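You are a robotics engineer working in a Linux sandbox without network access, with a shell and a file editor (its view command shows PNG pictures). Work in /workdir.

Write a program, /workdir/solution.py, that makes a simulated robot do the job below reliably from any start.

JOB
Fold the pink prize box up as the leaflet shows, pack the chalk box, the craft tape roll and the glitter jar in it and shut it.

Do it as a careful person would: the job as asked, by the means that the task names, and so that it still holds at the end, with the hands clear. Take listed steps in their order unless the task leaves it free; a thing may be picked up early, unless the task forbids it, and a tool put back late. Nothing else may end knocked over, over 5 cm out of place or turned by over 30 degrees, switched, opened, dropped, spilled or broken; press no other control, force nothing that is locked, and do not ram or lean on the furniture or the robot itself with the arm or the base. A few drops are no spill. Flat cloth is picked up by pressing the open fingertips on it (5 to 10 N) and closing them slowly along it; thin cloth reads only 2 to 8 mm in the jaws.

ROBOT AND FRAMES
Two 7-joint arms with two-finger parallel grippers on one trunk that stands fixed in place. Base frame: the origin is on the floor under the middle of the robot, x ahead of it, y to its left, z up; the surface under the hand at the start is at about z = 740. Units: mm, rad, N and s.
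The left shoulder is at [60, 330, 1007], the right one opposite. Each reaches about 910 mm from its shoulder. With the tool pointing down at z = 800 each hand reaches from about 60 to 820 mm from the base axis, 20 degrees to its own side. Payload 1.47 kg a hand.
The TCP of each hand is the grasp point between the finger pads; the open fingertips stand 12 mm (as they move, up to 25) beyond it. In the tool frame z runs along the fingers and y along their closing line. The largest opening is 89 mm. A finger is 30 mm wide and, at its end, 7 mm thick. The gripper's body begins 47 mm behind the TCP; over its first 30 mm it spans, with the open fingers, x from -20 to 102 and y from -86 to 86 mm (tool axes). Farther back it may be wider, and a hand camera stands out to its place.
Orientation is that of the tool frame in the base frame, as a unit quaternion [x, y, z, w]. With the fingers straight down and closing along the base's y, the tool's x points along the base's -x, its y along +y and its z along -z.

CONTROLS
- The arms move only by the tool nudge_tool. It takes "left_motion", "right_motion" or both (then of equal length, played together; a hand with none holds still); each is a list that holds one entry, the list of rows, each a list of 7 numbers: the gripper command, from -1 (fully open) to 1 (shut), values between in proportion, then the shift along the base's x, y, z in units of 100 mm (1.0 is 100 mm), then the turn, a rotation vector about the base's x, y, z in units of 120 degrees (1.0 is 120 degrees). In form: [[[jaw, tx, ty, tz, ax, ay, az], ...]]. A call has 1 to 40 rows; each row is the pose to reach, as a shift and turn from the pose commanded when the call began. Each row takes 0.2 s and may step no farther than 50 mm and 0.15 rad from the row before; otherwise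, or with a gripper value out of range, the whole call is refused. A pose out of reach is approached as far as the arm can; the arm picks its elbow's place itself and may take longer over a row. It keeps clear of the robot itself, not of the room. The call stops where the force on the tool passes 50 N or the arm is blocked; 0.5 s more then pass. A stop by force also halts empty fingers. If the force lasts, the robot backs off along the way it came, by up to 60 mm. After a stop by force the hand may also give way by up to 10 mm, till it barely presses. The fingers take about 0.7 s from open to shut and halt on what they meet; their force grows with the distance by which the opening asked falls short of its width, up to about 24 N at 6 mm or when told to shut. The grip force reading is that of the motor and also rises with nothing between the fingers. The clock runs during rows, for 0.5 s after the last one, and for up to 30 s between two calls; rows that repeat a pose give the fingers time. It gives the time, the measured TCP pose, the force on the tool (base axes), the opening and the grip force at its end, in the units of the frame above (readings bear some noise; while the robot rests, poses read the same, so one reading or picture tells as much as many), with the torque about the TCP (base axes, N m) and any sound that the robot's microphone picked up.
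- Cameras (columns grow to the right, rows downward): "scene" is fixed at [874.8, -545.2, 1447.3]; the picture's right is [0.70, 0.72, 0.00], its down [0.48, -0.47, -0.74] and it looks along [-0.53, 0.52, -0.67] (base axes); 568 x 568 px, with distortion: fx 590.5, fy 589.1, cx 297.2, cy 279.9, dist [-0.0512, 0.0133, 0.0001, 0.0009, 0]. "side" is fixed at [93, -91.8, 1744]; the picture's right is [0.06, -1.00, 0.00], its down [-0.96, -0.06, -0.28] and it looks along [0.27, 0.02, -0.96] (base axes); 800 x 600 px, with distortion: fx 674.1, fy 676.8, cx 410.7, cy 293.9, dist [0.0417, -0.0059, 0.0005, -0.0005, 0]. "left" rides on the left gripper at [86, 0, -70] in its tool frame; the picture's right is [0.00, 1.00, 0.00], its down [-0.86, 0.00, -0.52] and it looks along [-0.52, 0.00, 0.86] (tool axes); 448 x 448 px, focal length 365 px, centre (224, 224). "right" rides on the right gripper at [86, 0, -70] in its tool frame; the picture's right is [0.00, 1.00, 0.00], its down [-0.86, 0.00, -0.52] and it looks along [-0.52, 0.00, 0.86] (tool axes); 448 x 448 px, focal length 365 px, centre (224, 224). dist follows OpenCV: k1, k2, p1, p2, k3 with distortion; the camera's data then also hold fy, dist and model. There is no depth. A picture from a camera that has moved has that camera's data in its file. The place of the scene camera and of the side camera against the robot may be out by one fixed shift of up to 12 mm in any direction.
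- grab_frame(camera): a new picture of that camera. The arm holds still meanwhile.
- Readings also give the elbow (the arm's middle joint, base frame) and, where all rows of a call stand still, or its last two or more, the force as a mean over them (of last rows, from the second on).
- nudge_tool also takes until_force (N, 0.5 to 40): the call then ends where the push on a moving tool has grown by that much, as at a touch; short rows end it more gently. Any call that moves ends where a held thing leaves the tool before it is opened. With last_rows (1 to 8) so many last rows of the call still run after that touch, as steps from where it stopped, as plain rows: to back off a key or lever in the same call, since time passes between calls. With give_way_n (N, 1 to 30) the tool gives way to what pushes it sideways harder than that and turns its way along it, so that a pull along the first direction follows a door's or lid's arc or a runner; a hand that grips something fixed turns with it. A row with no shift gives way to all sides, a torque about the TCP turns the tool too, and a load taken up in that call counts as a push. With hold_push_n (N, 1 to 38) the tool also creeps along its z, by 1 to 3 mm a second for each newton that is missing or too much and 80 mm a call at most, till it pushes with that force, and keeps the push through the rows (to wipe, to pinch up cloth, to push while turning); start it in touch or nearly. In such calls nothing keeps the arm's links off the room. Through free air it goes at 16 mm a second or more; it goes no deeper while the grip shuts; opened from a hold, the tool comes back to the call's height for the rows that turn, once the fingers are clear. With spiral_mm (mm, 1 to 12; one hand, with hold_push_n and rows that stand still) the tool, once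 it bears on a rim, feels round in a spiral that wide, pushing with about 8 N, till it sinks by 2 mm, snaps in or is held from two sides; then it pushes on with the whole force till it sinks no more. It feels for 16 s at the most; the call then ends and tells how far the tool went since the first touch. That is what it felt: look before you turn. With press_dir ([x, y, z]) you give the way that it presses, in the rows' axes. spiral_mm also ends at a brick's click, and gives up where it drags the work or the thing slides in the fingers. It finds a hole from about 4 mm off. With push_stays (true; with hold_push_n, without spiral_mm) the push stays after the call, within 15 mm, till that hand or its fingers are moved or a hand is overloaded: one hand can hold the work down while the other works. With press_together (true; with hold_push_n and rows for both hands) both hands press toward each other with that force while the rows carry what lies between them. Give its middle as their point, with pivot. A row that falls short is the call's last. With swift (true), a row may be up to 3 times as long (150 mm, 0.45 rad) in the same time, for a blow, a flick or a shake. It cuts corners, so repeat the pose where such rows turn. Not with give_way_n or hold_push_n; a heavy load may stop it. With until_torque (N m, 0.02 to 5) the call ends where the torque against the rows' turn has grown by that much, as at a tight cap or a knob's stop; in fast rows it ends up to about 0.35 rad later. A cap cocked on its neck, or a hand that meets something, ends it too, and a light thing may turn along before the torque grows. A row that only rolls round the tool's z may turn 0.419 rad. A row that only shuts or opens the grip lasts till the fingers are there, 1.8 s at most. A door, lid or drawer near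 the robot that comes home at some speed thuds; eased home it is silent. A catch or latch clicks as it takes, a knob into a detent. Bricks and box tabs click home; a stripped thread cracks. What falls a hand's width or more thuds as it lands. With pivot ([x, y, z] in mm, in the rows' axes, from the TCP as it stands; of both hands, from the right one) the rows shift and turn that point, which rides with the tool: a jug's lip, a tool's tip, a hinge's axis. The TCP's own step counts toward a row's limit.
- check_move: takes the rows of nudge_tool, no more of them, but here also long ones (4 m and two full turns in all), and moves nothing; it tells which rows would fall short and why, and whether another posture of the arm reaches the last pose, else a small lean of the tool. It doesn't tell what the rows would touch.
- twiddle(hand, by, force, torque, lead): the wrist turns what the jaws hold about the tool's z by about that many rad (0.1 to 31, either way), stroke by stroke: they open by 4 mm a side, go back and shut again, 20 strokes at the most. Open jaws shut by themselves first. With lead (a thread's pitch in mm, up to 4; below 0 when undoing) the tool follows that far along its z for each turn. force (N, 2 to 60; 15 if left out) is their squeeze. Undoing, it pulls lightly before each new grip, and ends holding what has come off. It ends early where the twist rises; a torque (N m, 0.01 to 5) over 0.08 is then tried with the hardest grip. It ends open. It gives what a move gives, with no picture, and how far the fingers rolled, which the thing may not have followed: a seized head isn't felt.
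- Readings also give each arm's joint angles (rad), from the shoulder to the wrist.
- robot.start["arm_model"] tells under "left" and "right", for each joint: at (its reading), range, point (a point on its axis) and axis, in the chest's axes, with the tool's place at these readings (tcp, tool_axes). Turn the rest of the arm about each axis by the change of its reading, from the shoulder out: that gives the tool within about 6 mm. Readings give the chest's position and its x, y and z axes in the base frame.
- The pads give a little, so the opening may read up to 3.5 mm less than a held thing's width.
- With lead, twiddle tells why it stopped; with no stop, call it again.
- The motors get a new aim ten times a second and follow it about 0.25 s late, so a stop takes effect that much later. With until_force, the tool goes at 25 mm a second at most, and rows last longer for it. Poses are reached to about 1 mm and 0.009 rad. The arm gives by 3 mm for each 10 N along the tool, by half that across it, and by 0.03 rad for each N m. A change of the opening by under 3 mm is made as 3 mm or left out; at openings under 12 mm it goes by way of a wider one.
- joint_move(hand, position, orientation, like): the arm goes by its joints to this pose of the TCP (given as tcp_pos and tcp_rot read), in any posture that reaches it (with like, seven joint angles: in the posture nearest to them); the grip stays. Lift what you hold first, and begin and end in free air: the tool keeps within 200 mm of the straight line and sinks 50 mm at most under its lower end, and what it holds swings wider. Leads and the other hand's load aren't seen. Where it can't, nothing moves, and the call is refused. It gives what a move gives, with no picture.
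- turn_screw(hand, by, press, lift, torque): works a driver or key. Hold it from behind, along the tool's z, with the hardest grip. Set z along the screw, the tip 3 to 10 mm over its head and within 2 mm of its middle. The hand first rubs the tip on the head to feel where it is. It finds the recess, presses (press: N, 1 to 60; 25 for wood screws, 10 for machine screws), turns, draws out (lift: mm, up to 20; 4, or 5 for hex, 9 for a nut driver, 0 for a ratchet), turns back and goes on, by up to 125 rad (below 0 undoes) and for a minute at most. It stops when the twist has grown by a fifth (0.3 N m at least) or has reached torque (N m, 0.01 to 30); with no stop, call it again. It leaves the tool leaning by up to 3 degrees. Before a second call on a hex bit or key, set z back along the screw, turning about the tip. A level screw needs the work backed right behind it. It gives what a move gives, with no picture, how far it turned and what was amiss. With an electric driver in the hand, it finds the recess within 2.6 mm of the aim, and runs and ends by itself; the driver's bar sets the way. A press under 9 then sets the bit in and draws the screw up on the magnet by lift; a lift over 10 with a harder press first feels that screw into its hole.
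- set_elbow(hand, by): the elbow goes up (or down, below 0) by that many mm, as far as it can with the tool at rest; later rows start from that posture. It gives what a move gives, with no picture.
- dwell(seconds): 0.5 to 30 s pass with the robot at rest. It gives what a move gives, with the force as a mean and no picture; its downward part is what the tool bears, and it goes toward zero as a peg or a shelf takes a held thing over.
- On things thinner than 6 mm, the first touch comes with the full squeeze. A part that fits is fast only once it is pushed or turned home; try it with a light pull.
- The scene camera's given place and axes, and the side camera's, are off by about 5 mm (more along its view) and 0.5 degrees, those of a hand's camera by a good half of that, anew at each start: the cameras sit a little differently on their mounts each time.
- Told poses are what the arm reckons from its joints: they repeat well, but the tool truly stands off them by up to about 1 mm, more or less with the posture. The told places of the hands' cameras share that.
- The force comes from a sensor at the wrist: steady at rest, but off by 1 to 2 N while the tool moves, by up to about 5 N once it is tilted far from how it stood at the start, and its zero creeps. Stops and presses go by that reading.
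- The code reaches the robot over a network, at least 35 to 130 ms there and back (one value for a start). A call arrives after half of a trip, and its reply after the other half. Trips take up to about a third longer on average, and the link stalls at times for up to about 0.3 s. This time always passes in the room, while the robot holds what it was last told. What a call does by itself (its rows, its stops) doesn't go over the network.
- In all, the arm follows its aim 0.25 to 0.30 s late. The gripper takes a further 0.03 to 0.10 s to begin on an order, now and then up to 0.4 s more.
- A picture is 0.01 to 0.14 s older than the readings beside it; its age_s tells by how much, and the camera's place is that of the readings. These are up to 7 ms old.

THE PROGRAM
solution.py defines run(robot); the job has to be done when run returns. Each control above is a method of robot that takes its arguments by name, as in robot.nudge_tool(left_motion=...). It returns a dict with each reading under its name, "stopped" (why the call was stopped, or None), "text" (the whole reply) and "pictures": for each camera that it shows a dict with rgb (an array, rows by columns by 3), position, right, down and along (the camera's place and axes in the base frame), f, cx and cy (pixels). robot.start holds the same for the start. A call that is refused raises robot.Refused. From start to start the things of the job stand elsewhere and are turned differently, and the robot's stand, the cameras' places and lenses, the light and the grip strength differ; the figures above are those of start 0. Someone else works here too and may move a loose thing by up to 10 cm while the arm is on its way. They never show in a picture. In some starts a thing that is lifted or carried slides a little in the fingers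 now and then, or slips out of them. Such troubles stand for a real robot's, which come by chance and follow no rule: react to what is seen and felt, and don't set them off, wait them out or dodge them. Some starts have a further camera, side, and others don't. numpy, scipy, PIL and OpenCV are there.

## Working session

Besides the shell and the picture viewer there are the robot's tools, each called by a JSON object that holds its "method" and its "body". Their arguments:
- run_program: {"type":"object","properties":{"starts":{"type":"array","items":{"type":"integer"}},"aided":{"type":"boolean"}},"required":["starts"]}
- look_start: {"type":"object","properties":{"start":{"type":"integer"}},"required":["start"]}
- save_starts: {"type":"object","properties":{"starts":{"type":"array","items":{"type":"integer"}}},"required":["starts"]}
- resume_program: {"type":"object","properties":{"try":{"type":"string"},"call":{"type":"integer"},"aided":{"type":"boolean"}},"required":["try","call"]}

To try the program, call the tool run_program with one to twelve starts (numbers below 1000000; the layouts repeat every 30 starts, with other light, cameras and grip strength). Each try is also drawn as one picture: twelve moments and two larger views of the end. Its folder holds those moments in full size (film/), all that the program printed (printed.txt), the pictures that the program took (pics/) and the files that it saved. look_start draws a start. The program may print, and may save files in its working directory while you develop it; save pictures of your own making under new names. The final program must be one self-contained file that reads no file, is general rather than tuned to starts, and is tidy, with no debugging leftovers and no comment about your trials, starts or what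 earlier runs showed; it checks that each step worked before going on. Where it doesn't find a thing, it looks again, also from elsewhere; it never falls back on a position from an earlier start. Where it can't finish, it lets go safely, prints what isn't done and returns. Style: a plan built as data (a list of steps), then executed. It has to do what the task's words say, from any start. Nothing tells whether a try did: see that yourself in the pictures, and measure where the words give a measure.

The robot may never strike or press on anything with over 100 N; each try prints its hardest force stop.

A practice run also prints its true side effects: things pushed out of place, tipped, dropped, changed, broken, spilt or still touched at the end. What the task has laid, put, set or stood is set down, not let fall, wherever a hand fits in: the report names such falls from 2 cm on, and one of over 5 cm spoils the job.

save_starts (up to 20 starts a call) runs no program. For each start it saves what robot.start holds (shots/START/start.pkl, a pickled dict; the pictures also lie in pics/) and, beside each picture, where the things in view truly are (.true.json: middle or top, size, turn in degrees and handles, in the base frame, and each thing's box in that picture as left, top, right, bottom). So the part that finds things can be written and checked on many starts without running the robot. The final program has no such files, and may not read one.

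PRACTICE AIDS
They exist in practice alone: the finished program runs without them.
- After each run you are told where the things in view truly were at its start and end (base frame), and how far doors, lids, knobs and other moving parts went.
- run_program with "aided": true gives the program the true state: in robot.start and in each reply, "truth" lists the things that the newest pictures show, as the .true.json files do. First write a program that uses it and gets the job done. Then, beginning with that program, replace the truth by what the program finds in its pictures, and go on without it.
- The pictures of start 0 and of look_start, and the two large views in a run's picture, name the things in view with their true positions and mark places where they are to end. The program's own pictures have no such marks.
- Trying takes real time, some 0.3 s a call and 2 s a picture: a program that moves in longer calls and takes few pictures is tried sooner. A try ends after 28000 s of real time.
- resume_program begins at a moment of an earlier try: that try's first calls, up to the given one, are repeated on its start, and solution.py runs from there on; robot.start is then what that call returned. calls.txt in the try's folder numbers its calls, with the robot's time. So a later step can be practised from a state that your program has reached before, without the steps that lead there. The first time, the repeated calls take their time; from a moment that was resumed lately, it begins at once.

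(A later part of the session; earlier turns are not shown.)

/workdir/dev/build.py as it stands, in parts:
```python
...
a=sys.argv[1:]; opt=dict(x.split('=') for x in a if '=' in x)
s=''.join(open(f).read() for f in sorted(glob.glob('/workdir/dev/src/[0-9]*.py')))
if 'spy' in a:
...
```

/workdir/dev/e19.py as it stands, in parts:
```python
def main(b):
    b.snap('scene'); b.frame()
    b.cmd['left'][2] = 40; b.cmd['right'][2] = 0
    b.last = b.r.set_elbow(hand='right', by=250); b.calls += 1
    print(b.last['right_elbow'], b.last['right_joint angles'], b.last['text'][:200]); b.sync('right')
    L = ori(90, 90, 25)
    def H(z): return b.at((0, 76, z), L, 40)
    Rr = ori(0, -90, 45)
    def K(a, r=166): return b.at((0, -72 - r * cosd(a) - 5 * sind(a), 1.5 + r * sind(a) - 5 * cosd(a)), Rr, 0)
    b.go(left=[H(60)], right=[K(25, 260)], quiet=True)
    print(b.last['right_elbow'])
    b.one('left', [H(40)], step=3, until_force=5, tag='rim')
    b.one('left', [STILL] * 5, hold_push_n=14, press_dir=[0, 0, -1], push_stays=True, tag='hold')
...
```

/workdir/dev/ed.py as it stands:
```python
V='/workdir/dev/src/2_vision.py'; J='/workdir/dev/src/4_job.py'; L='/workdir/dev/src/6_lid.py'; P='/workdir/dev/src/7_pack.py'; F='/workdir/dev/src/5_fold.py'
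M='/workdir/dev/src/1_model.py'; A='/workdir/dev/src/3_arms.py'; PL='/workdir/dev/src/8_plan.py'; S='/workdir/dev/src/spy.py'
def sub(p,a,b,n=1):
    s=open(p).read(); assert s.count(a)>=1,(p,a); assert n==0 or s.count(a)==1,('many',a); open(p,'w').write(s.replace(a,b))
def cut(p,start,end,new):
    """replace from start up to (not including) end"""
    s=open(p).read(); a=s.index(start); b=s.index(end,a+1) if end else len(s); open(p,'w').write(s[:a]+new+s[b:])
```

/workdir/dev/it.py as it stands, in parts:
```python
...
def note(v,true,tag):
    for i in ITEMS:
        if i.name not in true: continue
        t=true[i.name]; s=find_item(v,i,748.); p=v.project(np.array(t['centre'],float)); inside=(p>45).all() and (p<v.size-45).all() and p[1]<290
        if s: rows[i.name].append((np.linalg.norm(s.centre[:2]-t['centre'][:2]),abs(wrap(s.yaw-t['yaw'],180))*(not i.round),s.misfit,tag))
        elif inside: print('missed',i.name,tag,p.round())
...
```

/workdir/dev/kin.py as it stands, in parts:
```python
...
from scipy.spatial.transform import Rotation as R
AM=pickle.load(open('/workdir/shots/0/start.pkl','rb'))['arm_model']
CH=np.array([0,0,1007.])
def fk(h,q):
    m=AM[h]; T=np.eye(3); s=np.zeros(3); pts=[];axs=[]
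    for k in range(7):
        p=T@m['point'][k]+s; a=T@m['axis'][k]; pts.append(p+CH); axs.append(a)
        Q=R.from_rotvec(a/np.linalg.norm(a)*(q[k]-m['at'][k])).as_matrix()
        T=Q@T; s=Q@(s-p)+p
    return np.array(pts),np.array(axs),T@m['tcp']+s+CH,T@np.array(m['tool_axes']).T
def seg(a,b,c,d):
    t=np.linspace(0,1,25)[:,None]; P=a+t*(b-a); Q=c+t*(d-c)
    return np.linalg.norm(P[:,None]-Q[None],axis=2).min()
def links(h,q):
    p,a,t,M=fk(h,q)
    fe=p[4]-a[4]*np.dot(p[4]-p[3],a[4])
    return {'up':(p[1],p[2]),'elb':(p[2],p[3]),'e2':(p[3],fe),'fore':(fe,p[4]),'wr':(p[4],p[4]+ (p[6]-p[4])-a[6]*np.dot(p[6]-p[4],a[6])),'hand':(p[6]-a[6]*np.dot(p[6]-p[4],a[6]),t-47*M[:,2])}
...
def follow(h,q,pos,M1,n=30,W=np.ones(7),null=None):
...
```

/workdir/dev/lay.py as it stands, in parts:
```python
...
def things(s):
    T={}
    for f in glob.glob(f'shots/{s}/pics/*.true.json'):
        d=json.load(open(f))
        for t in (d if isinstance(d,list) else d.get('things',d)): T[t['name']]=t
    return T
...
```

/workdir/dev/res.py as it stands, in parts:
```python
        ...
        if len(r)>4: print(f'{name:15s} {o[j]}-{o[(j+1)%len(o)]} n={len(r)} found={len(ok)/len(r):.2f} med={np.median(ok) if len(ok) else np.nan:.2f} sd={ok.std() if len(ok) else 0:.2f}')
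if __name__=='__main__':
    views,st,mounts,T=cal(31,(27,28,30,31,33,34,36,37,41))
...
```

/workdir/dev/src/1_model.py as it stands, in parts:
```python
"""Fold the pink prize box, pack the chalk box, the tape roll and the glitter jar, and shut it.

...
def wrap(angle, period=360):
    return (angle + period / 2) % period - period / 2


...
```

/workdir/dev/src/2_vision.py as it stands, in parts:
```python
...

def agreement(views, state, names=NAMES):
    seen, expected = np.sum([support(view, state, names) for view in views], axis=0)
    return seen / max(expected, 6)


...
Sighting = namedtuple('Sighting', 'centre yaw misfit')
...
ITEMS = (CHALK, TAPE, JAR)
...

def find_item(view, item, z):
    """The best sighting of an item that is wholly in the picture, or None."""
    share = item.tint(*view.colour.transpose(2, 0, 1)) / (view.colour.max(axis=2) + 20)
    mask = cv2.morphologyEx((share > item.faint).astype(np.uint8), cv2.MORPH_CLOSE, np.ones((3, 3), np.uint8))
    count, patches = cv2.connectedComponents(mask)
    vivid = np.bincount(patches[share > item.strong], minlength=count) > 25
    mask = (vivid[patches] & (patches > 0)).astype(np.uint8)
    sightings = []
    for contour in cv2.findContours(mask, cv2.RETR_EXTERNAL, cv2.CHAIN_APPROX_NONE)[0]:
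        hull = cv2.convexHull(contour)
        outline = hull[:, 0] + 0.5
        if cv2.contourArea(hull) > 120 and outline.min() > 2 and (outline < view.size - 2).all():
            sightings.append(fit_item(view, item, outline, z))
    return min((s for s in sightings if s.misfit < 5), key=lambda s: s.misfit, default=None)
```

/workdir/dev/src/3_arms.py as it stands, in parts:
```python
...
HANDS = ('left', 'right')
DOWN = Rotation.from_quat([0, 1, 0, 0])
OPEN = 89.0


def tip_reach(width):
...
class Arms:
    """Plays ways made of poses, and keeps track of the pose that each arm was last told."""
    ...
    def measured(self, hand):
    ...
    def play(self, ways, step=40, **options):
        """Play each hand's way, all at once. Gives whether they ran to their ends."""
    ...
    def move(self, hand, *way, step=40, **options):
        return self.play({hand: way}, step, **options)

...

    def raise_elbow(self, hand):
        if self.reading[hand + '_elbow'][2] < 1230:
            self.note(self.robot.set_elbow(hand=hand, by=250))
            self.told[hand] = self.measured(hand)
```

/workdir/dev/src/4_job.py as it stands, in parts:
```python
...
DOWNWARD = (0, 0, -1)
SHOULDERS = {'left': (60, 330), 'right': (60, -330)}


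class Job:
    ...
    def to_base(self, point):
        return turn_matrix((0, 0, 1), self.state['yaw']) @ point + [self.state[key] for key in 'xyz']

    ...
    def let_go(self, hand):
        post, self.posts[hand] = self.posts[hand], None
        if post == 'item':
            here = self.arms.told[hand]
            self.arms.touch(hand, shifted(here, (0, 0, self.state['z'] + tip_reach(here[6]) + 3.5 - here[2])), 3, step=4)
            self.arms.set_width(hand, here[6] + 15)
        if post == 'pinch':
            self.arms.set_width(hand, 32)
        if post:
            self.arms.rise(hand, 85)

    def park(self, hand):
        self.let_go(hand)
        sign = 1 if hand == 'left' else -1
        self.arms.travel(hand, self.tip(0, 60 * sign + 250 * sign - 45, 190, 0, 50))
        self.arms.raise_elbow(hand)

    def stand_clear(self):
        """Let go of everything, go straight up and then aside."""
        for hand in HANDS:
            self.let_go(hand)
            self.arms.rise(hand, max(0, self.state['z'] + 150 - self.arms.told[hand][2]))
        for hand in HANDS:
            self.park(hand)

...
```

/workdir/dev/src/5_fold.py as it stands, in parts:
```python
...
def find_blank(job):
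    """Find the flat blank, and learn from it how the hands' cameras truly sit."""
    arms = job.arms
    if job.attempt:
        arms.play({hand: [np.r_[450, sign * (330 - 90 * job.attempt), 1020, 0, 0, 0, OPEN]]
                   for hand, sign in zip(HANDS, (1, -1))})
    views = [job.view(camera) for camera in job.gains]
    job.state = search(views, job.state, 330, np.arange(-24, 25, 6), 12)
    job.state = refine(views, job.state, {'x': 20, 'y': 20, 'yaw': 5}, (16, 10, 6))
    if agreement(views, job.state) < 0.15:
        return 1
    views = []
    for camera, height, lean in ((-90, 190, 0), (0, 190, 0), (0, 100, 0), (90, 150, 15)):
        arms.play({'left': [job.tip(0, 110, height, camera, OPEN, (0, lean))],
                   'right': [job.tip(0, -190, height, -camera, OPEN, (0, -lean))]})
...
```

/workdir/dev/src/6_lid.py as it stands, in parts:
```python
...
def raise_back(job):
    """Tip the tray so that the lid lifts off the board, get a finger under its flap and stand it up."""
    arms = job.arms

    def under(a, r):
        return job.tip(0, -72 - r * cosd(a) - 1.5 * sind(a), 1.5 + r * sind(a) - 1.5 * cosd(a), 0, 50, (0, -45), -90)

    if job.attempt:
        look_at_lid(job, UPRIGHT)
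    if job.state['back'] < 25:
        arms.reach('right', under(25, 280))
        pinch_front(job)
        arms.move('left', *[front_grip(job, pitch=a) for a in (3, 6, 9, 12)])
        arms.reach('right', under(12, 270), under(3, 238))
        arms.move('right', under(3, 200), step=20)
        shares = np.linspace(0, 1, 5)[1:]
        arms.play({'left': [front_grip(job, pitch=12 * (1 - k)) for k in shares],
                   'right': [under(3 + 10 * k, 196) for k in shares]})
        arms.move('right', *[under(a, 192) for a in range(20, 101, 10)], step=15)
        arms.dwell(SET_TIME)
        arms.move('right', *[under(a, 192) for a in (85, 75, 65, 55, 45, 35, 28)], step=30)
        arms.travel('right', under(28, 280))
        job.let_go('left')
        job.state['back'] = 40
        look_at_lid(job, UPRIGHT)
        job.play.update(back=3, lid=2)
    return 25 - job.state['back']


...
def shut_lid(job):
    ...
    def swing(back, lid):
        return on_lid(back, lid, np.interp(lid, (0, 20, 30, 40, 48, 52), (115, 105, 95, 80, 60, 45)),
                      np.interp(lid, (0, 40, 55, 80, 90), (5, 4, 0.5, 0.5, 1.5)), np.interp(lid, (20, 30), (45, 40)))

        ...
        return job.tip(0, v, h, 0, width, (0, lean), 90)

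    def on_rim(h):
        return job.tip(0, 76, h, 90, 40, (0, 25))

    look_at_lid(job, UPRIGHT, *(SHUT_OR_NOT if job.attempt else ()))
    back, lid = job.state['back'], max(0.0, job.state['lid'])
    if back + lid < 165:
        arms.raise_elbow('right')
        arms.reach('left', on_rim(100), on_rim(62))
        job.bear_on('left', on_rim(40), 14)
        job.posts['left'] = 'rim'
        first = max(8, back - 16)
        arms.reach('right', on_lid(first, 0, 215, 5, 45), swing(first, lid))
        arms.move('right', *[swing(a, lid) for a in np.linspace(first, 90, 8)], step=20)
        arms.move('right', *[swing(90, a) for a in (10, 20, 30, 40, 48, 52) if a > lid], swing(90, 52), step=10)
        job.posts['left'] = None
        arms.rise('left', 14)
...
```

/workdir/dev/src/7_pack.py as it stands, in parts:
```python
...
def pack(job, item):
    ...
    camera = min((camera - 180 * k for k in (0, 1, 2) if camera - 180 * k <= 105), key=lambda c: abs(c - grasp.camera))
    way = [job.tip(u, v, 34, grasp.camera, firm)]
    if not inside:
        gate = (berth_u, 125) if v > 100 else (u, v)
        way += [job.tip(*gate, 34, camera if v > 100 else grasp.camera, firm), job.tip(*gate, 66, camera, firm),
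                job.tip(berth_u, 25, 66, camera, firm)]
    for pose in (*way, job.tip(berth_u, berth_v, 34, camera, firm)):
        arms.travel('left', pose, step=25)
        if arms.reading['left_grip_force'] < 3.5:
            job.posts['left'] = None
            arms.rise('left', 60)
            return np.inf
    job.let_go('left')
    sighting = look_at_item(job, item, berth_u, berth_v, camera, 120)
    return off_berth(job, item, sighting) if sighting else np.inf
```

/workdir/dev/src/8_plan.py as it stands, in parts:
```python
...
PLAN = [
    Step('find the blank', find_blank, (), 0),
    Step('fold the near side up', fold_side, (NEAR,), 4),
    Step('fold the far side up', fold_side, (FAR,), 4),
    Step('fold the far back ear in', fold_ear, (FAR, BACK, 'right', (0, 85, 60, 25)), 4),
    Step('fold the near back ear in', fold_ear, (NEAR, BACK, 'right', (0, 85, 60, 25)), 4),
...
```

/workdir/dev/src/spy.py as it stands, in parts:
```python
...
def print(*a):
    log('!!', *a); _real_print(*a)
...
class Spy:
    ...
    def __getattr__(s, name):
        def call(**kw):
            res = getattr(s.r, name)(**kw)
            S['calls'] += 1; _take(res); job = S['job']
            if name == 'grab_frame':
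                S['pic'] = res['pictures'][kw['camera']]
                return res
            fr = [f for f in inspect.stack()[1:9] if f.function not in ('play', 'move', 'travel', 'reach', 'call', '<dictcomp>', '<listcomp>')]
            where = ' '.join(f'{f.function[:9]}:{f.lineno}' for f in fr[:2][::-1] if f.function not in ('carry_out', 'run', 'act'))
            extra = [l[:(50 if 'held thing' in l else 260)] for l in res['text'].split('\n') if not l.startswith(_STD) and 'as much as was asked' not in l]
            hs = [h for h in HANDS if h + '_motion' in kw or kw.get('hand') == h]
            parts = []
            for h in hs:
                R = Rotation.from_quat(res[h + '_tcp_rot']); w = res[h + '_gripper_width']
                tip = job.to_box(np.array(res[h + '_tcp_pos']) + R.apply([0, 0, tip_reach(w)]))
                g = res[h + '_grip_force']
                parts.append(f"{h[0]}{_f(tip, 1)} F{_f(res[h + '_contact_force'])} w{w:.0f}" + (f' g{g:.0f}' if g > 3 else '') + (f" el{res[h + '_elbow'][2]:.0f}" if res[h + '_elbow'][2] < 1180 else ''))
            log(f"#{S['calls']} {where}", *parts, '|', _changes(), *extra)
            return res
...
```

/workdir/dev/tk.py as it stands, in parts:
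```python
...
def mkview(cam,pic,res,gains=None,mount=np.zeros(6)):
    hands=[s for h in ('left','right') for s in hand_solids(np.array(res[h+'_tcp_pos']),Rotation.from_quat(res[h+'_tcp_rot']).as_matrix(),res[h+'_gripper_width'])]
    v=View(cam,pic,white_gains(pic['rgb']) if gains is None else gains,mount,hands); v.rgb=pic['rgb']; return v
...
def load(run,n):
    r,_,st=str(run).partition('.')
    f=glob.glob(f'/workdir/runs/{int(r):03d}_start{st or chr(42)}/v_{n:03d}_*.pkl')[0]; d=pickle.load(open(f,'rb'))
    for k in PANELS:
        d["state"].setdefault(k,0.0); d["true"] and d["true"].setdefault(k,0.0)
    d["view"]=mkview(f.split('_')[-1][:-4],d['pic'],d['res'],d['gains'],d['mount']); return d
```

```bash
cd /workdir/dev
python3 - <<'E'
from ed import *
cut(A,"    def raise_elbow(self, hand):",None,'''    def swing(self, hand, pose):
        """Go by the joints to a pose high in free air, into the posture with the elbow straight up."""
        mirror = -1 if hand == 'left' else 1
        x, y = pose[:2] - SHOULDERS[hand]
        bearing = np.arctan2(y, x)
        like = [mirror * bearing, 0.0, 0.0, 2.0, 0.0, 1.1, mirror * (bearing - np.radians(pose[3]))]
        self.note(self.robot.joint_move(hand=hand, position=pose[:3].tolist(), like=[float(k) for k in like],
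                                        orientation=orientation(pose).as_quat().tolist()))
        self.told[hand] = np.r_[pose[:6], self.told[hand][6]]
        self.told[hand] = self.measured(hand)

    def straighten(self, hand):
        """The elbow drifts aside as the arm works; bring it back up."""
        if abs(self.reading[hand + '_joint angles'][2]) > 0.45:
            self.swing(hand, self.told[hand])


''')
sub(A,"OPEN = 89.0\n","OPEN = 89.0\nSHOULDERS = {'left': (60, 330), 'right': (60, -330)}\n")
sub(J,"SHOULDERS = {'left': (60, 330), 'right': (60, -330)}\n","")
sub(J,"self.arms.raise_elbow(hand)","self.arms.straighten(hand)")
sub(L,"        arms.raise_elbow('right')\n","")
cut(F,"    if job.attempt:\n        arms.play({hand: [np.r_[450","    views = [job.view(camera)",'''    for hand, sign in zip(HANDS, (1, -1)):
        arms.swing(hand, np.r_[400 + 30 * job.attempt, sign * 220 - 60, 1010, 0, 0, 0, OPEN])
''')
E
cat > mock.py <<'E'
"""mock.py [layouts] : kinematic dry run of the whole plan (min-norm IK), reports margins"""
import sys,glob,pickle,inspect,json,os
import numpy as np
from kin import AM,CH,links,seg
src=''.join(open(f).read() for f in sorted(glob.glob('/workdir/dev/src/[0-9]*.py')))
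exec(compile(src,'sol','exec'))
os.chdir('/workdir'); from lay import things
PT={h:np.array(AM[h]['point']) for h in HANDS}; AX={h:np.array(AM[h]['axis'])/np.linalg.norm(AM[h]['axis'],axis=1)[:,None] for h in HANDS}
LIM=np.array(AM['left']['range']); I3=np.eye(3)
def fk(h,q):
    m=AM[h]; T=I3; s=np.zeros(3); pts=np.empty((7,3)); axs=np.empty((7,3)); d=q-m['at']; sn,cs=np.sin(d),1-np.cos(d)
    for k in range(7):
        p=T@PT[h][k]+s; x,y,z=a=T@AX[h][k]; pts[k]=p; axs[k]=a
        K=np.array([[0,-z,y],[z,0,-x],[-y,x,0]]); Q=I3+sn[k]*K+cs[k]*K@K; T=Q@T; s=Q@(s-p)+p
    return pts+CH,axs,T@m['tcp']+s+CH,T@np.array(m['tool_axes']).T
def ik(h,q,pos,M1,its=3):
    for _ in range(its):
        p,a,t,M=fk(h,q); E=M1@M.T; e=np.r_[(pos-t)/1000,0.5*np.array([E[2,1]-E[1,2],E[0,2]-E[2,0],E[1,0]-E[0,1]])]
        if abs(e).max()<3e-4: break
        Jm=np.vstack([np.cross(a,t-p).T/1000,a.T]); dq=Jm.T@np.linalg.solve(Jm@Jm.T+1e-5*np.eye(6),e); q=q+dq*min(1,0.3/abs(dq).max())
    return q,np.linalg.norm(e[:3])*1000
def where():
    fr=[f for f in inspect.stack(0)[2:14] if f.filename=='sol' and f.function not in ('play','move','travel','reach','<dictcomp>','carry_out','run','push','rise','set_width','swing','straighten')]
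    return '/'.join(f'{f.function[:10]}:{f.lineno}' for f in fr[::-1][:2])
class Mock:
    class Refused(Exception): pass
    def __init__(s,n):
        s.start=pickle.load(open(f'/workdir/shots/{n}/start.pkl','rb')); s.q={h:np.array(s.start[h+'_joint angles']) for h in HANDS}
        s.cmd={h:(np.array(s.start[h+'_tcp_pos']),Rotation.from_quat(s.start[h+'_tcp_rot'])) for h in HANDS}; s.w=dict.fromkeys(HANDS,89.); s.t=0; s.bad={}; s.jm=[]; s.trace=[]
    def flag(s,kind,val,info=''):
        k=(STEP[0],kind)
        if k not in s.bad or val<s.bad[k][0]: s.bad[k]=(val,where(),info)
    def check(s,hs,gap=True):
        for h in hs:
            m=np.minimum(s.q[h]-LIM[:,0],LIM[:,1]-s.q[h])
            if m.min()<0.12: s.flag(f'{h[0]}J{m.argmin()+1}',round(m.min(),2))
            if s.q[h][3]<0.45: s.flag(f'{h[0]}stretch',round(s.q[h][3],2))
            if abs(s.q[h][2])>1.2: s.flag(f'{h[0]}swivel',-round(abs(s.q[h][2]),2))
        if gap:
            L,Rr=links('left',s.q['left']),links('right',s.q['right'])
            g=min((seg(*x,*y),k+'-'+j) for k,x in L.items() for j,y in Rr.items() if k not in('up','elb') and j not in ('up','elb') and (k,j)!=('hand','hand'))
            if g[0]<150: s.flag('gap',round(g[0]),g[1])
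    def reply(s,text=''):
        r={'stopped':None,'text':text+'\nheard: click','t':s.t}
        for h in HANDS:
            r.update({h+'_tcp_pos':s.cmd[h][0],h+'_tcp_rot':s.cmd[h][1].as_quat(),h+'_contact_force':np.zeros(3),h+'_gripper_width':s.w[h],h+'_grip_force':10,h+'_joint angles':s.q[h],h+'_elbow':fk(h,s.q[h])[0][3]})
        return r
    def nudge_tool(s,**kw):
        ms={h:kw[h+'_motion'][0] for h in HANDS if h+'_motion' in kw}; base=dict(s.cmd); n=len(next(iter(ms.values())))
        for k in range(n):
            for h,rows in ms.items():
                r=np.array(rows[k]); pos=base[h][0]+100*r[1:4]; rot=Rotation.from_rotvec(r[4:]*120,degrees=True)*base[h][1]
                assert np.linalg.norm(pos-s.cmd[h][0])<=50.01 and (rot*s.cmd[h][1].inv()).magnitude()<=0.1501,where()
                s.cmd[h]=(pos,rot); s.w[h]=(1-r[0])/2*89; s.q[h],e=ik(h,s.q[h],pos,rot.as_matrix(),6)
                if e>2: s.flag(h[0]+'short',-round(e))
            s.check(ms,k%4==3 or k==n-1)
        s.t+=0.2*n+0.5; s.trace.append((STEP[0],where(),*[s.q[h].round(2) for h in HANDS])); return s.reply()
    def joint_move(s,hand,position,orientation,like):
        rot=Rotation.from_quat(orientation); q,e=ik(hand,np.array(like),np.array(position),rot.as_matrix(),60); q0=s.q[hand]
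        a,b=s.cmd[hand][0],np.array(position); P=np.array([fk(hand,q0+(q-q0)*k)[2] for k in np.linspace(0,1,11)])
        s.jm.append(f'{STEP[0]}{hand[0]}:{np.linalg.norm(P-np.linspace(a,b,11),axis=1).max():.0f}/{P[:,2].min()-min(a[2],b[2]):.0f}')
        s.q[hand]=q; s.cmd[hand]=(b,rot); s.check([hand]); s.t+=3; return s.reply()
    def dwell(s,seconds): s.t+=seconds; return s.reply()
STEP=[0]
def dry(n,move=(0,0),verbose=False):
    T=things(n); b=T['pink prize box']; rob=Mock(n); G=globals()
    true=dict(x=b['centre'][0]+move[0],y=b['centre'][1]+move[1],yaw=wrap(b['yaw']))
    spots={i:Sighting(np.r_[np.array(T[i.name]['centre'][:2])+move,748],wrap(T[i.name]['yaw'],180),1) for i in ITEMS if i.name in T}
    G['search']=lambda views,state,*a,**k:{**state,**true}; G['refine']=lambda views,state,*a,**k:state; G['agreement']=lambda *a:1
    def view(job,c): job.sightings.update({i:x for i,x in spots.items() if i not in job.sightings})
    Job.view=view
    def trk(views,state,play,guess,reach):
        st=dict(state); k=STEP[0]; fn=[f.function for f in inspect.stack(0)[1:6]]
        for name,r in guess.items():
            if 'side' in name and isinstance(r,tuple): st[name]=90
        if k==14:
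            STEP.append(1)
            if len(STEP)>3: st.update(floor=0,back=40)
        if 'lid' in guess and k==18: st.update(lid=94)
        return st
    G['track']=trk
    def touch(arms,hand,pose,force,step=3):
        if inspect.stack(0)[1].function=='pack': arms.move(hand,pose); return False
        d=pose-arms.told[hand]; arms.move(hand,pose-d*min(1,(17.6 if STEP[0]==0 else 6)/max(np.linalg.norm(d[:3]),1e-6))); return True
    Arms.touch=touch
    def fi(view,item,z):
        if G.get('placed_')==item: spots[item]=Sighting(job.to_base([*item.berth[:2],0]),0,1)
        return spots.get(item)
    G['find_item']=fi; G['placed_']=None
    lg=LETGO
    def let_go(job,hand):
        if job.posts[hand]=='item': G['placed_']=PLAN[STEP[0]].details[0]
        lg(job,hand)
    Job.let_go=let_go
    job=Job(rob); del STEP[1:]
    for STEP[0],step in enumerate(PLAN):
        job.attempt=0
        try: m=step.action(job,*step.details)
        except Trouble as e: m=str(e)
        if isinstance(m,str) or m>0: rob.bad[(STEP[0],'miss')]=(m,'','')
    job.stand_clear()
    print(n,'(%.0f,%.0f)'%(true['x'],true['y']),'t%.0f'%rob.t,' '.join(rob.jm),'|','; '.join(f'{k[0]} {k[1]} {v[0]} {v[2]}'+(' '+v[1] if verbose else '') for k,v in rob.bad.items()),flush=True)
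    return rob
LETGO=Job.let_go
if __name__=='__main__':
    v='-v' in sys.argv
    for n in [int(a) for a in sys.argv[1:] if a[0]!='-'] or range(30): r=dry(n,verbose=v)
E
time python3 mock.py -v 1 10 18 26 9
```

```text
1 (523,-214) t595 0l:3/-0 0r:26/0 11r:9/-9 | 0 gap 5 wr-hand find_blank:740; 0 lshort -134  find_blank:740; 0 rJ7 -1.01  find_blank:740; 0 lJ7 -2.48  find_blank:748; 1 lshort -117  fold_side:828/hold:682; 1 lJ7 -2.54  fold_side:828/hold:682; 1 gap 89 fore-fore fold_side:828/hold:681; 2 gap 3 fore-hand fold_side:832/fold_flat:804; 3 lshort -159  fold_ear:857/hold:681; 3 lJ7 -2.56  fold_ear:857/hold:682; 3 gap 22 fore-fore fold_ear:862; 3 rJ7 -1.24  fold_ear:863; 3 rswivel -1.27  fold_ear:872/look:656; 4 rswivel -1.28  fold_ear:858/look:656; 4 gap 92 fore-fore fold_ear:866; 4 rJ7 -0.08  fold_ear:864; 5 lshort -222  fold_ear:857/hold:681; 5 lJ7 -2.57  fold_ear:857/hold:682; 5 gap 21 wr-wr fold_ear:866; 5 rswivel -2.0  fold_ear:862; 5 rJ7 -0.5  fold_ear:869; 6 gap 7 fore-fore fold_ear:858/look:656; 6 lshort -209  fold_ear:856/let_go:696; 6 lJ7 -2.57  fold_ear:856/let_go:696; 7 gap 14 fore-fore raise_fron:909/look:656; 7 lshort -252  raise_fron:917; 7 lJ7 -1.01  raise_fron:911; 8 lshort -228  roll_inner:993/bend_inner:954; 8 lJ7 -1.01  roll_inner:993/bend_inner:954; 8 gap 10 fore-fore roll_inner:996/look:656; 9 gap 33 fore-fore draw_tray_:1036/let_go:694; 9 lshort -169  draw_tray_:1051/let_go:696; 9 lJ7 -1.02  draw_tray_:1051/let_go:696; 10 rstretch 0.36  raise_back:1066; 10 rshort -11  raise_back:1066; 10 gap 7 fore-fore raise_back:1080/look_at_li:1031; 10 lshort -183  raise_back:1072; 10 lJ7 -2.21  raise_back:1080/look_at_li:1031; 11 gap 63 fore-fore fold_wing:1114/lay_lid_do:1098; 11 lshort -178  fold_wing:1114/lay_lid_do:1102; 11 lJ7 -2.48  fold_wing:1114/lay_lid_do:1103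; 12 gap 5 fore-wr fold_wing:1117/fold_flat:804; 13 gap 57 fore-fore fold_flap:1129/fold_flat:803; 14 lshort -173  set_tray_d:1154; 14 lJ7 -2.59  set_tray_d:1154; 14 gap 69 fore-fore set_tray_d:1148/look_at_li:1031; 15 gap 16 wr-hand pack:1307; 15 lshort -137  pack:1313/look_at_it:1247; 15 lJ7 -2.55  pack:1281/look_at_li:1031; 16 gap 5 wr-hand pack:1307; 16 lshort -168  pack:1313/look_at_it:1247; 16 lJ7 -2.26  pack:1282/seek:1262; 17 gap 61 fore-fore pack:1282/seek:1262; 17 lshort -163  pack:1281/look_at_li:1031; 17 lJ7 -2.25  pack:1282/seek:1262; 18 lshort -367  shut_lid:1193; 18 gap 64 fore-fore shut_lid:1203; 18 lJ7 -2.58  shut_lid:1193; 18 rshort -6  shut_lid:1188
10 (468,-257) t594 0l:4/-0 0r:24/-0 11r:4/-4 | 0 gap 23 wr-hand find_blank:740; 0 lshort -145  find_blank:740; 0 lstretch 0.33  find_blank:740; 0 rJ7 -1.04  find_blank:740; 0 lJ7 -2.57  find_blank:744; 1 lshort -127  fold_side:828/hold:682; 1 lJ7 -2.63  fold_side:828/hold:682; 1 lstretch 0.33  fold_side:828/hold:681; 1 gap 85 wr-fore fold_side:832/fold_flat:818; 2 gap 3 wr-hand fold_side:832/fold_flat:814; 3 lshort -172  fold_ear:857/hold:681; 3 lJ7 -2.64  fold_ear:857/hold:682; 3 lstretch 0.33  fold_ear:857/hold:676; 3 gap 11 fore-fore fold_ear:862; 3 rJ7 -0.87  fold_ear:863; 3 rswivel -2.34  fold_ear:866; 4 rswivel -2.38  fold_ear:862; 4 gap 108 wr-fore fold_ear:864; 5 lshort -236  fold_ear:857/hold:681; 5 lJ7 -2.64  fold_ear:857/hold:676; 5 lstretch 0.33  fold_ear:857/hold:676; 5 gap 23 wr-hand fold_ear:858/look:656; 5 rswivel -1.7  fold_ear:866; 6 gap 6 fore-fore fold_ear:858/look:656; 6 lshort -222  fold_ear:856/let_go:696; 6 lJ7 -2.64  fold_ear:856/let_go:696; 6 lstretch 0.33  fold_ear:856/let_go:696; 7 gap 21 fore-fore raise_fron:909/look:656; 7 lshort -268  raise_fron:920; 7 lJ7 -1.1  raise_fron:917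; 7 lstretch 0.33  raise_fron:909/look:656; 8 lshort -242  roll_inner:993/bend_inner:954; 8 lJ7 -1.09  roll_inner:993/bend_inner:954; 8 lstretch 0.33  roll_inner:993/bend_inner:952; 8 gap 14 fore-fore roll_inner:996/look:656; 9 gap 48 fore-fore draw_tray_:1036/let_go:694; 9 lshort -212  draw_tray_:1051/let_go:696; 9 lJ7 -1.12  draw_tray_:1051/let_go:694; 9 lstretch 0.33  draw_tray_:1041; 10 gap 73 fore-fore raise_back:1080/look_at_li:1031; 10 lshort -225  raise_back:1072; 10 lJ7 -2.22  raise_back:1080/look_at_li:1031; 10 lstretch 0.33  raise_back:1067/pinch_fron:1020; 11 gap 95 wr-fore fold_wing:1117/fold_flat:818; 11 lshort -215  fold_wing:1114/lay_lid_do:1102; 11 lJ7 -2.58  fold_wing:1114/lay_lid_do:1103; 11 lstretch 0.33  fold_wing:1114/lay_lid_do:1102; 12 gap 7 fore-hand fold_wing:1117/fold_flat:822; 13 gap 52 fore-fore fold_flap:1129/fold_flat:803; 14 gap 85 fore-fore set_tray_d:1148/look_at_li:1031; 14 lshort -217  set_tray_d:1154; 14 lJ7 -2.7  set_tray_d:1154; 14 lstretch 0.33  set_tray_d:1146; 15 gap 81 fore-fore pack:1282/seek:1262; 15 lshort -178  pack:1313/look_at_it:1247; 15 lJ7 -2.67  pack:1281/look_at_li:1031; 15 lstretch -1.48  pack:1292; 15 lJ4 -1.42  pack:1292; 16 lshort -194  pack:1313/look_at_it:1247; 16 gap 25 wr-hand pack:1282/seek:1262; 16 lJ7 -2.28  pack:1282/seek:1262; 16 lstretch 0.13  pack:1307; 17 lshort -190  pack:1281/look_at_li:1031; 17 lJ7 -2.33  pack:1282/seek:1262; 17 lstretch -1.72  pack:1292; 17 gap 71 wr-fore pack:1282/seek:1262; 17 lJ4 -1.67  pack:1292; 18 lshort -412  shut_lid:1193; 18 lJ7 -2.67  shut_lid:1193; 18 lstretch 0.16  shut_lid:1181/look_at_li:1031; 18 gap 63 wr-fore shut_lid:1203
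18 (391,-80) t572 0l:18/-0 0r:11/0 18l:784/-13 | 0 gap 6 fore-fore find_blank:740; 0 rJ7 -0.69  find_blank:740; 0 lJ7 -2.62  find_blank:740; 1 lJ7 -2.65  fold_side:828/hold:682; 1 gap 42 fore-fore fold_side:828/hold:681; 2 gap 2 fore-wr fold_side:832/fold_flat:823; 3 lJ7 -2.67  fold_ear:857/hold:682; 3 gap 4 fore-fore fold_ear:864; 3 rJ7 -0.84  fold_ear:863; 3 rswivel -1.22  fold_ear:872/look:656; 4 rswivel -1.34  fold_ear:858/look:656; 4 gap 43 fore-fore fold_ear:866; 5 lJ7 -2.68  fold_ear:857/hold:682; 5 gap 1 fore-wr fold_ear:864; 5 lshort -38  fold_ear:857/hold:681; 5 lstretch 0.44  fold_ear:857/hold:681; 5 rswivel -1.57  fold_ear:866; 6 gap 10 fore-fore fold_ear:856/let_go:696; 6 lshort -32  fold_ear:856/let_go:696; 6 lJ7 -2.68  fold_ear:856/let_go:696; 6 lstretch 0.44  fold_ear:856/let_go:696; 7 gap 19 fore-fore raise_fron:927/look:656; 7 lJ7 -1.19  raise_fron:911; 7 lshort -131  raise_fron:917; 7 lstretch -1.01  raise_fron:922; 8 lJ7 -1.1  roll_inner:993/bend_inner:952; 8 lstretch -0.54  roll_inner:993/bend_inner:952; 8 lshort -91  roll_inner:993/bend_inner:952; 8 gap 1 fore-fore roll_inner:993/bend_inner:957; 9 gap 7 fore-fore draw_tray_:1048/pinch_fron:1020; 9 lJ7 -0.98  draw_tray_:1051/let_go:696; 10 rshort -119  raise_back:1077; 10 gap 25 fore-fore raise_back:1074; 10 lJ7 -2.51  raise_back:1080/look_at_li:1031; 10 rstretch -0.85  raise_back:1074; 10 rJ4 -0.79  raise_back:1074; 11 rshort -119  fold_wing:1114/lay_lid_do:1098; 11 rstretch 0.45  fold_wing:1114/lay_lid_do:1098; 11 gap 7 fore-fore fold_wing:1114/lay_lid_do:1102; 11 lJ7 -2.58  fold_wing:1114/lay_lid_do:1102; 12 gap 25 fore-fore fold_wing:1115/look_down_:1086; 13 gap 5 fore-fore fold_flap:1129/fold_flat:800; 14 gap 4 fore-fore set_tray_d:1152; 14 lJ7 -2.57  set_tray_d:1147; 15 gap 5 fore-hand pack:1282/seek:1262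; 15 lJ7 -2.49  pack:1281/look_at_li:1031; 16 gap 6 fore-fore pack:1313/look_at_it:1247; 16 lJ7 -2.43  pack:1281/look_at_li:1031; 16 lswivel -1.26  pack:1292; 17 gap 3 fore-fore pack:1307; 17 lJ7 -2.19  pack:1281/look_at_li:1031; 17 lswivel -2.32  pack:1282/seek:1262; 18 lJ7 -3.02  shut_lid:1185/bear_on:667; 18 lswivel -3.59  shut_lid:1196; 18 gap 3 e2-fore shut_lid:1189; 18 rshort -80  shut_lid:1188; 18 rstretch 0.17  shut_lid:1188; 18 lshort -91  shut_lid:1193; 18 lstretch -0.88  shut_lid:1213/look:656; 18 lJ1 -1.33  shut_lid:1195
26 (390,-72) t569 0l:15/-0 0r:16/0 | 0 gap 4 fore-fore find_blank:740; 0 lJ7 -0.57  find_blank:740; 0 rJ7 -2.73  find_blank:740; 1 gap 50 fore-fore fold_side:828/hold:681; 1 rJ7 -2.66  fold_side:830/look:656; 2 rJ7 -2.81  fold_side:832/fold_flat:810; 2 gap 8 fore-wr fold_side:832/fold_flat:823; 3 gap 3 fore-fore fold_ear:864; 3 rJ7 -2.31  fold_ear:858/look:656; 4 rJ7 -2.29  fold_ear:858/look:656; 4 gap 63 fore-fore fold_ear:866; 5 gap 5 fore-hand fold_ear:864; 5 lshort -27  fold_ear:857/hold:681; 5 rJ7 -2.32  fold_ear:858/look:656; 6 rJ7 -2.74  fold_ear:855/hold:682; 6 gap 28 fore-fore fold_ear:869; 6 lshort -21  fold_ear:856/let_go:696; 7 rJ7 -2.72  raise_fron:905/let_go:696; 7 gap 4 fore-fore raise_fron:927/look:656; 7 lshort -130  raise_fron:917; 7 lstretch -1.04  raise_fron:922; 7 lJ4 -0.99  raise_fron:922; 8 lshort -89  roll_inner:993/bend_inner:952; 8 lstretch -1.1  roll_inner:993/bend_inner:957; 8 gap 9 fore-fore roll_inner:996/look:656; 8 lJ4 -1.04  roll_inner:993/bend_inner:957; 9 rJ7 -2.54  draw_tray_:1036/let_go:694; 9 gap 42 fore-fore draw_tray_:1036/let_go:694; 9 rshort -4  draw_tray_:1037/park:701; 9 lJ4 -1.0  draw_tray_:1049; 9 lstretch -1.05  draw_tray_:1049; 10 rshort -116  raise_back:1077; 10 rJ7 -1.21  raise_back:1066; 10 gap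 33 fore-fore raise_back:1080/look_at_li:1031; 10 lJ4 -1.04  raise_back:1080/look_at_li:1031; 10 lstretch -1.09  raise_back:1080/look_at_li:1031; 10 rstretch 0.11  raise_back:1076; 11 rshort -114  fold_wing:1114/lay_lid_do:1098; 11 rJ7 -2.62  fold_wing:1115/look_down_:1086; 11 rstretch -0.8  fold_wing:1117/fold_flat:818; 11 gap 3 wr-fore fold_wing:1117/fold_flat:818; 11 lJ4 -1.45  fold_wing:1114/lay_lid_do:1107; 11 lstretch -1.5  fold_wing:1114/lay_lid_do:1107; 12 rJ7 -2.88  fold_wing:1117/fold_flat:806; 12 rstretch -1.38  fold_wing:1117/fold_flat:806; 12 gap 3 fore-hand fold_wing:1117/fold_flat:810; 13 rJ7 -2.72  fold_flap:1127/look_down_:1086; 13 rstretch -0.83  fold_flap:1127/look_down_:1086; 13 gap 3 fore-fore fold_flap:1129/fold_flat:801; 14 rJ7 -2.59  set_tray_d:1143/park:701; 14 rstretch -0.72  set_tray_d:1143/park:701; 14 gap 35 fore-fore set_tray_d:1147; 14 lJ4 -1.44  set_tray_d:1146; 14 lstretch -1.49  set_tray_d:1146; 15 rJ7 -1.18  pack:1280/park:701; 15 rstretch 0.09  pack:1280/park:701; 15 gap 22 wr-hand pack:1282/seek:1262; 15 lJ4 -1.83  pack:1292; 15 lstretch -1.89  pack:1292; 16 rJ7 -1.18  pack:1280/park:701; 16 rstretch 0.09  pack:1280/park:701; 16 gap 26 fore-hand pack:1282/seek:1262; 16 lJ4 -1.23  pack:1281/look_at_li:1031; 16 lstretch -1.28  pack:1281/look_at_li:1031; 17 rJ7 -1.18  pack:1280/park:701; 17 rstretch 0.09  pack:1280/park:701; 17 gap 20 fore-hand pack:1282/seek:1262; 17 lJ4 -1.45  pack:1307; 17 lstretch -1.5  pack:1307; 18 lJ4 -1.2  shut_lid:1181/look_at_li:1031; 18 lstretch -1.26  shut_lid:1181/look_at_li:1031; 18 gap 5 fore-fore stand_clea:710/park:701; 18 rshort -86  shut_lid:1188; 18 rJ7 -1.19  shut_lid:1188; 18 rstretch -1.04  shut_lid:1203; 18 rJ4 -0.99  shut_lid:1203; 18 lshort -84  shut_lid:1193
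9 (439,-172) t582 0l:40/-0 0r:13/-0 9r:52/-46 | 0 gap 42 fore-hand find_blank:740; 0 lshort -68  find_blank:740; 0 lstretch -0.55  find_blank:744; 0 rJ7 -0.91  find_blank:740; 0 lJ7 -2.63  find_blank:744; 1 lJ7 -2.65  fold_side:828/hold:682; 1 lstretch -0.16  fold_side:828/hold:681; 1 lshort -49  fold_side:828/hold:681; 1 gap 71 fore-fore fold_side:832/fold_flat:818; 2 gap 5 fore-hand fold_side:832/fold_flat:814; 3 lshort -89  fold_ear:857/hold:681; 3 lJ7 -2.67  fold_ear:857/hold:682; 3 lstretch 0.34  fold_ear:857/hold:676; 3 gap 9 fore-fore fold_ear:863; 3 rJ7 -1.11  fold_ear:863; 3 rswivel -2.04  fold_ear:872/look:656; 4 rswivel -1.99  fold_ear:858/look:656; 4 gap 76 fore-fore fold_ear:866; 4 rJ7 -0.02  fold_ear:864; 5 lshort -150  fold_ear:857/hold:681; 5 lJ7 -2.67  fold_ear:857/hold:676; 5 lstretch 0.34  fold_ear:857/hold:676; 5 gap 4 wr-hand fold_ear:864; 5 rswivel -2.17  fold_ear:862; 5 rJ7 -0.47  fold_ear:870; 6 rJ7 -0.14  fold_ear:855/hold:681; 6 rswivel -2.06  fold_ear:855/hold:681; 6 gap 10 fore-fore fold_ear:855/hold:681; 6 lshort -139  fold_ear:856/let_go:696; 6 lJ7 -2.67  fold_ear:856/let_go:696; 6 lstretch 0.08  fold_ear:872/look:656; 7 rswivel -1.52  raise_fron:905/let_go:696; 7 gap 10 fore-fore raise_fron:909/look:656; 7 lJ7 -1.12  raise_fron:911; 7 lstretch -0.03  raise_fron:909/look:656; 7 lshort -203  raise_fron:917; 8 lshort -169  roll_inner:993/bend_inner:954; 8 lJ7 -1.11  roll_inner:993/bend_inner:952; 8 lstretch -0.49  roll_inner:993/bend_inner:957; 8 gap 6 fore-fore roll_inner:993/bend_inner:954; 9 rswivel -1.53  draw_tray_:1036/let_go:696; 9 gap 6 fore-fore draw_tray_:1036/let_go:694; 9 lJ7 -1.13  draw_tray_:1049; 9 lstretch -0.14  draw_tray_:1041; 9 lshort -89  draw_tray_:1041; 10 gap 4 fore-fore raise_back:1080/look_at_li:1031; 10 lshort -75  raise_back:1068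; 10 lJ7 -2.65  raise_back:1080/look_at_li:1031; 10 lstretch 0.33  raise_back:1080/look_at_li:1031; 11 gap 61 fore-fore fold_wing:1114/lay_lid_do:1098; 11 lshort -78  fold_wing:1114/lay_lid_do:1102; 11 lJ7 -2.69  fold_wing:1114/lay_lid_do:1102; 11 lstretch -0.66  fold_wing:1114/lay_lid_do:1107; 12 gap 7 fore-hand fold_wing:1117/fold_flat:818; 13 gap 70 fore-fore fold_flap:1129/fold_flat:803; 14 gap 62 fore-fore set_tray_d:1148/look_at_li:1031; 14 lJ7 -2.71  set_tray_d:1154; 14 lstretch -0.65  set_tray_d:1146; 14 lshort -44  set_tray_d:1154; 15 gap 22 fore-hand pack:1282/seek:1262; 15 lJ7 -2.67  pack:1307; 15 lstretch -1.42  pack:1292; 16 lJ7 -2.65  pack:1281/look_at_li:1031; 16 lstretch -1.86  pack:1292; 16 gap 31 wr-hand pack:1307; 16 lJ4 -1.81  pack:1292; 16 lshort -25  pack:1313/look_at_it:1247; 17 gap 19 fore-fore pack:1282/seek:1262; 17 lshort -22  pack:1281/look_at_li:1031; 17 lJ7 -2.64  pack:1281/look_at_li:1031; 18 lJ7 -2.73  shut_lid:1193; 18 gap 41 fore-fore shut_lid:1203; 18 lshort -260  shut_lid:1193
real	0m12.884s
user	0m12.639s
sys	0m0.171s
```

```bash
cd /workdir/dev; sed -i "s/yaw=wrap(b\['yaw'\]))/yaw=wrap(b['yaw']-180))/" mock.py; time python3 mock.py -v 1 10 18 26 9 | cut -c1-900
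```

```text
1 (523,-214) t576 0l:3/-0 0r:26/0 18l:6/-6 | 5 gap 137 hand-wr fold_ear:869; 10 gap 145 wr-hand raise_back:1074
10 (468,-257) t570 0l:4/-0 0r:24/-0 18l:5/-0 | 5 gap 137 hand-wr fold_ear:869; 10 gap 145 wr-hand raise_back:1074; 11 rJ4 0.09  fold_wing:1117/fold_flat:806
18 (391,-80) t567 0l:18/-0 0r:11/0 9r:175/-156 18l:124/-118 | 1 gap 142 fore-hand fold_side:832/fold_flat:804; 1 rswivel -1.21  fold_side:832/fold_flat:810; 5 rswivel -2.36  fold_ear:864; 5 gap 137 hand-wr fold_ear:869; 6 rswivel -2.12  fold_ear:855/hold:681; 7 rswivel -2.51  raise_fron:915/pinch_side:884; 9 rswivel -2.58  draw_tray_:1036/let_go:696; 10 gap 145 wr-hand raise_back:1074; 11 rJ4 -0.03  fold_wing:1117/fold_flat:806; 18 lswivel -2.15  stand_clea:710/park:701
26 (390,-72) t576 0l:15/-0 0r:16/0 9r:178/-158 18l:14/0 | 1 gap 141 fore-hand fold_side:832/fold_flat:804; 5 rswivel -2.28  fold_ear:864; 5 gap 137 hand-wr fold_ear:869; 6 rswivel -2.05  fold_ear:855/hold:681; 7 rswivel -2.43  raise_fron:915/pinch_side:884; 9 rswivel -2.51  draw_tray_:1036/let_go:696; 10 gap 145 wr-hand raise_back:1074; 11 rJ4 -0.02  fold_wing:1117/fold_flat:806
9 (439,-172) t573 0l:40/-0 0r:13/-0 14r:11/0 18l:71/-70 | 5 gap 137 hand-wr fold_ear:869; 10 gap 145 wr-hand raise_back:1074; 11 rJ4 0.12  fold_wing:1117/fold_flat:806; 12 rswivel -1.38  fold_wing:1119/look_down_:1086; 18 lswivel -2.15  stand_clea:710/park:701
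real	0m9.410s
user	0m9.411s
sys	0m0.101s
```

```bash
cd /workdir/dev; python3 - <<'E'
from ed import *
m='/workdir/dev/mock.py'
sub(m,"if g[0]<150:","if g[0]<135:")
sub(m,"            if abs(s.q[h][2])>1.2: s.flag(f'{h[0]}swivel',-round(abs(s.q[h][2]),2))\n","            s.mx[h]=np.maximum(s.mx.get(h,0),abs(s.q[h]))\n")
sub(m,"s.trace=[]","s.trace=[]; s.mx={}")
sub(m,"' '.join(rob.jm),'|',","' '.join(rob.jm),*[rob.mx[h][[0,2,6]].round(1) for h in HANDS],'|',")
sub(m,"LETGO=Job.let_go\n","LETGO=Job.let_go\nif '-n' in sys.argv: Arms.straighten=lambda *a:None\n")
E
python3 mock.py -n | cut -c1-250
```

```text
0 (402,-148) t572 0l:1/-0 0r:48/0 [3.4 2.8 2.6] [2.6 2.6 2.5] | 11 rJ4 0.02 ; 12 gap 125 hand-fore; 17 lJ1 -0.26 ; 18 lJ1 -0.33 
1 (523,-214) t573 0l:3/-0 0r:26/0 [1.4 0.9 2.3] [0.8 0.6 2.2] | 
2 (396,-124) t571 0l:3/-0 0r:13/0 [2.  1.3 2.6] [2.5 2.5 2.6] | 11 rJ4 0.03 ; 12 gap 121 hand-fore
3 (410,-143) t565 0l:1/-0 0r:20/0 [1.5 0.9 2.6] [2.3 2.3 2.5] | 11 rJ4 0.1 ; 12 gap 119 hand-fore
4 (447,-219) t572 0l:2/-0 0r:20/0 [1.6 1.  2.5] [0.8 0.6 2.1] | 11 rJ4 0.08 
5 (490,-159) t574 0l:3/-0 0r:24/0 [1.6 1.1 2.4] [1.  0.9 2.3] | 
6 (410,-93) t567 0l:34/-0 0r:13/0 [2.5 2.2 2.5] [2.4 2.3 2.7] | 11 rJ4 0.09 
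7 (460,-93) t569 0l:38/-0 0r:19/0 [3.3 2.4 2.6] [2.3 2.3 2.6] | 12 gap 118 hand-fore; 17 lJ1 -0.19 ; 18 lJ1 -0.25 
8 (403,-157) t573 0l:1/-0 0r:28/0 [1.8 1.2 2.6] [2.3 2.3 2.5] | 11 rJ4 0.07 ; 12 gap 121 hand-fore
9 (439,-172) t567 0l:40/-0 0r:13/-0 [2.5 2.1 2.5] [1.5 1.4 2.3] | 11 rJ4 0.12 
10 (468,-257) t567 0l:4/-0 0r:24/-0 [1.4 0.9 2.5] [0.8 0.8 2.1] | 11 rJ4 0.09 
11 (395,-231) t574 0l:2/-0 0r:23/0 [3.2 2.7 2.6] [1.1 1.1 2.2] | 1 rJ4 0.05 ; 4 rJ4 0.1 ; 11 rJ4 0.01 ; 18 lJ1 -0.16 
12 (444,-216) t576 0l:3/-0 0r:21/0 [1.6 1.  2.5] [0.9 0.8 2.1] | 11 rJ4 0.09 
13 (452,-142) t574 0l:3/-0 0r:22/0 [2.4 2.1 2.4] [1.4 1.3 2.5] | 
14 (445,-125) t568 0l:3/-0 0r:23/0 [1.7 1.1 2.5] [2.3 2.3 2.5] | 12 gap 117 hand-fore
15 (404,-141) t572 0l:1/-0 0r:86/-75 [3.3 2.7 2.6] [2.6 2.5 2.5] | 11 rJ4 0.04 ; 12 gap 123 hand-fore; 18 lJ1 -0.25 
16 (410,-143) t566 0l:1/-0 0r:19/0 [1.9 1.3 2.6] [2.3 2.3 2.5] | 11 rJ4 0.1 ; 12 gap 119 hand-fore
17 (399,-143) t567 0l:38/-0 0r:38/0 [1.7 1.1 2.6] [2.6 2.5 2.5] | 11 rJ4 0.02 ; 12 gap 123 hand-fore
18 (391,-80) t561 0l:18/-0 0r:11/0 [2.4 2.1 2.5] [2.7 2.6 2.7] | 11 rJ4 -0.02 ; 12 gap 132 hand-fore
19 (410,-143) t581 0l:2/-0 0r:16/0 [2.6 2.3 3.8] [2.3 2.3 2.5] | 11 rJ4 0.1 ; 12 gap 119 hand-fore; 15 lJ7 -0.78 ; 16 lJ7 -0.37 
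20 (398,-139) t571 0l:3/-0 0r:25/0 [1.7 1.1 2.6] [2.6 2.5 2.5] | 11 rJ4 0.02 ; 12 gap 122 hand-fore
21 (460,-143) t568 0l:3/-0 0r:13/0 [1.5 1.  2.4] [1.5 1.4 2.4] | 
22 (460,-143) t569 0l:1/-0 0r:20/0 [1.7 1.2 2.4] [1.5 1.4 2.4] | 
23 (401,-213) t572 0l:3/-0 0r:27/0 [2.4 2.1 2.6] [1.  0.9 2.2] | 1 rJ4 0.08 ; 11 rJ4 0.02 
24 (460,-143) t572 0l:1/-0 0r:18/0 [2.5 2.2 2.4] [1.5 1.4 2.4] | 
25 (446,-175) t566 0l:3/0 0r:110/-0 [1.8 1.2 2.5] [1.3 1.2 2.3] | 11 rJ4 0.11 
26 (390,-72) t570 0l:15/-0 0r:16/0 [1.3 0.8 2.5] [2.6 2.6 2.8] | 11 rJ4 0.0 ; 12 gap 127 hand-fore
27 (450,-97) t567 0l:39/0 0r:51/-0 [2.5 2.2 2.4] [2.3 2.3 2.6] | 12 gap 115 hand-fore
28 (417,-77) t567 0l:13/-0 0r:14/0 [2.5 2.2 2.4] [2.6 2.6 2.8] | 11 rJ4 0.06 ; 12 gap 131 hand-fore
29 (405,-141) t566 0l:2/-0 0r:21/0 [1.6 1.  2.6] [2.3 2.3 2.5] | 11 rJ4 0.09 ; 12 gap 118 hand-fore
```

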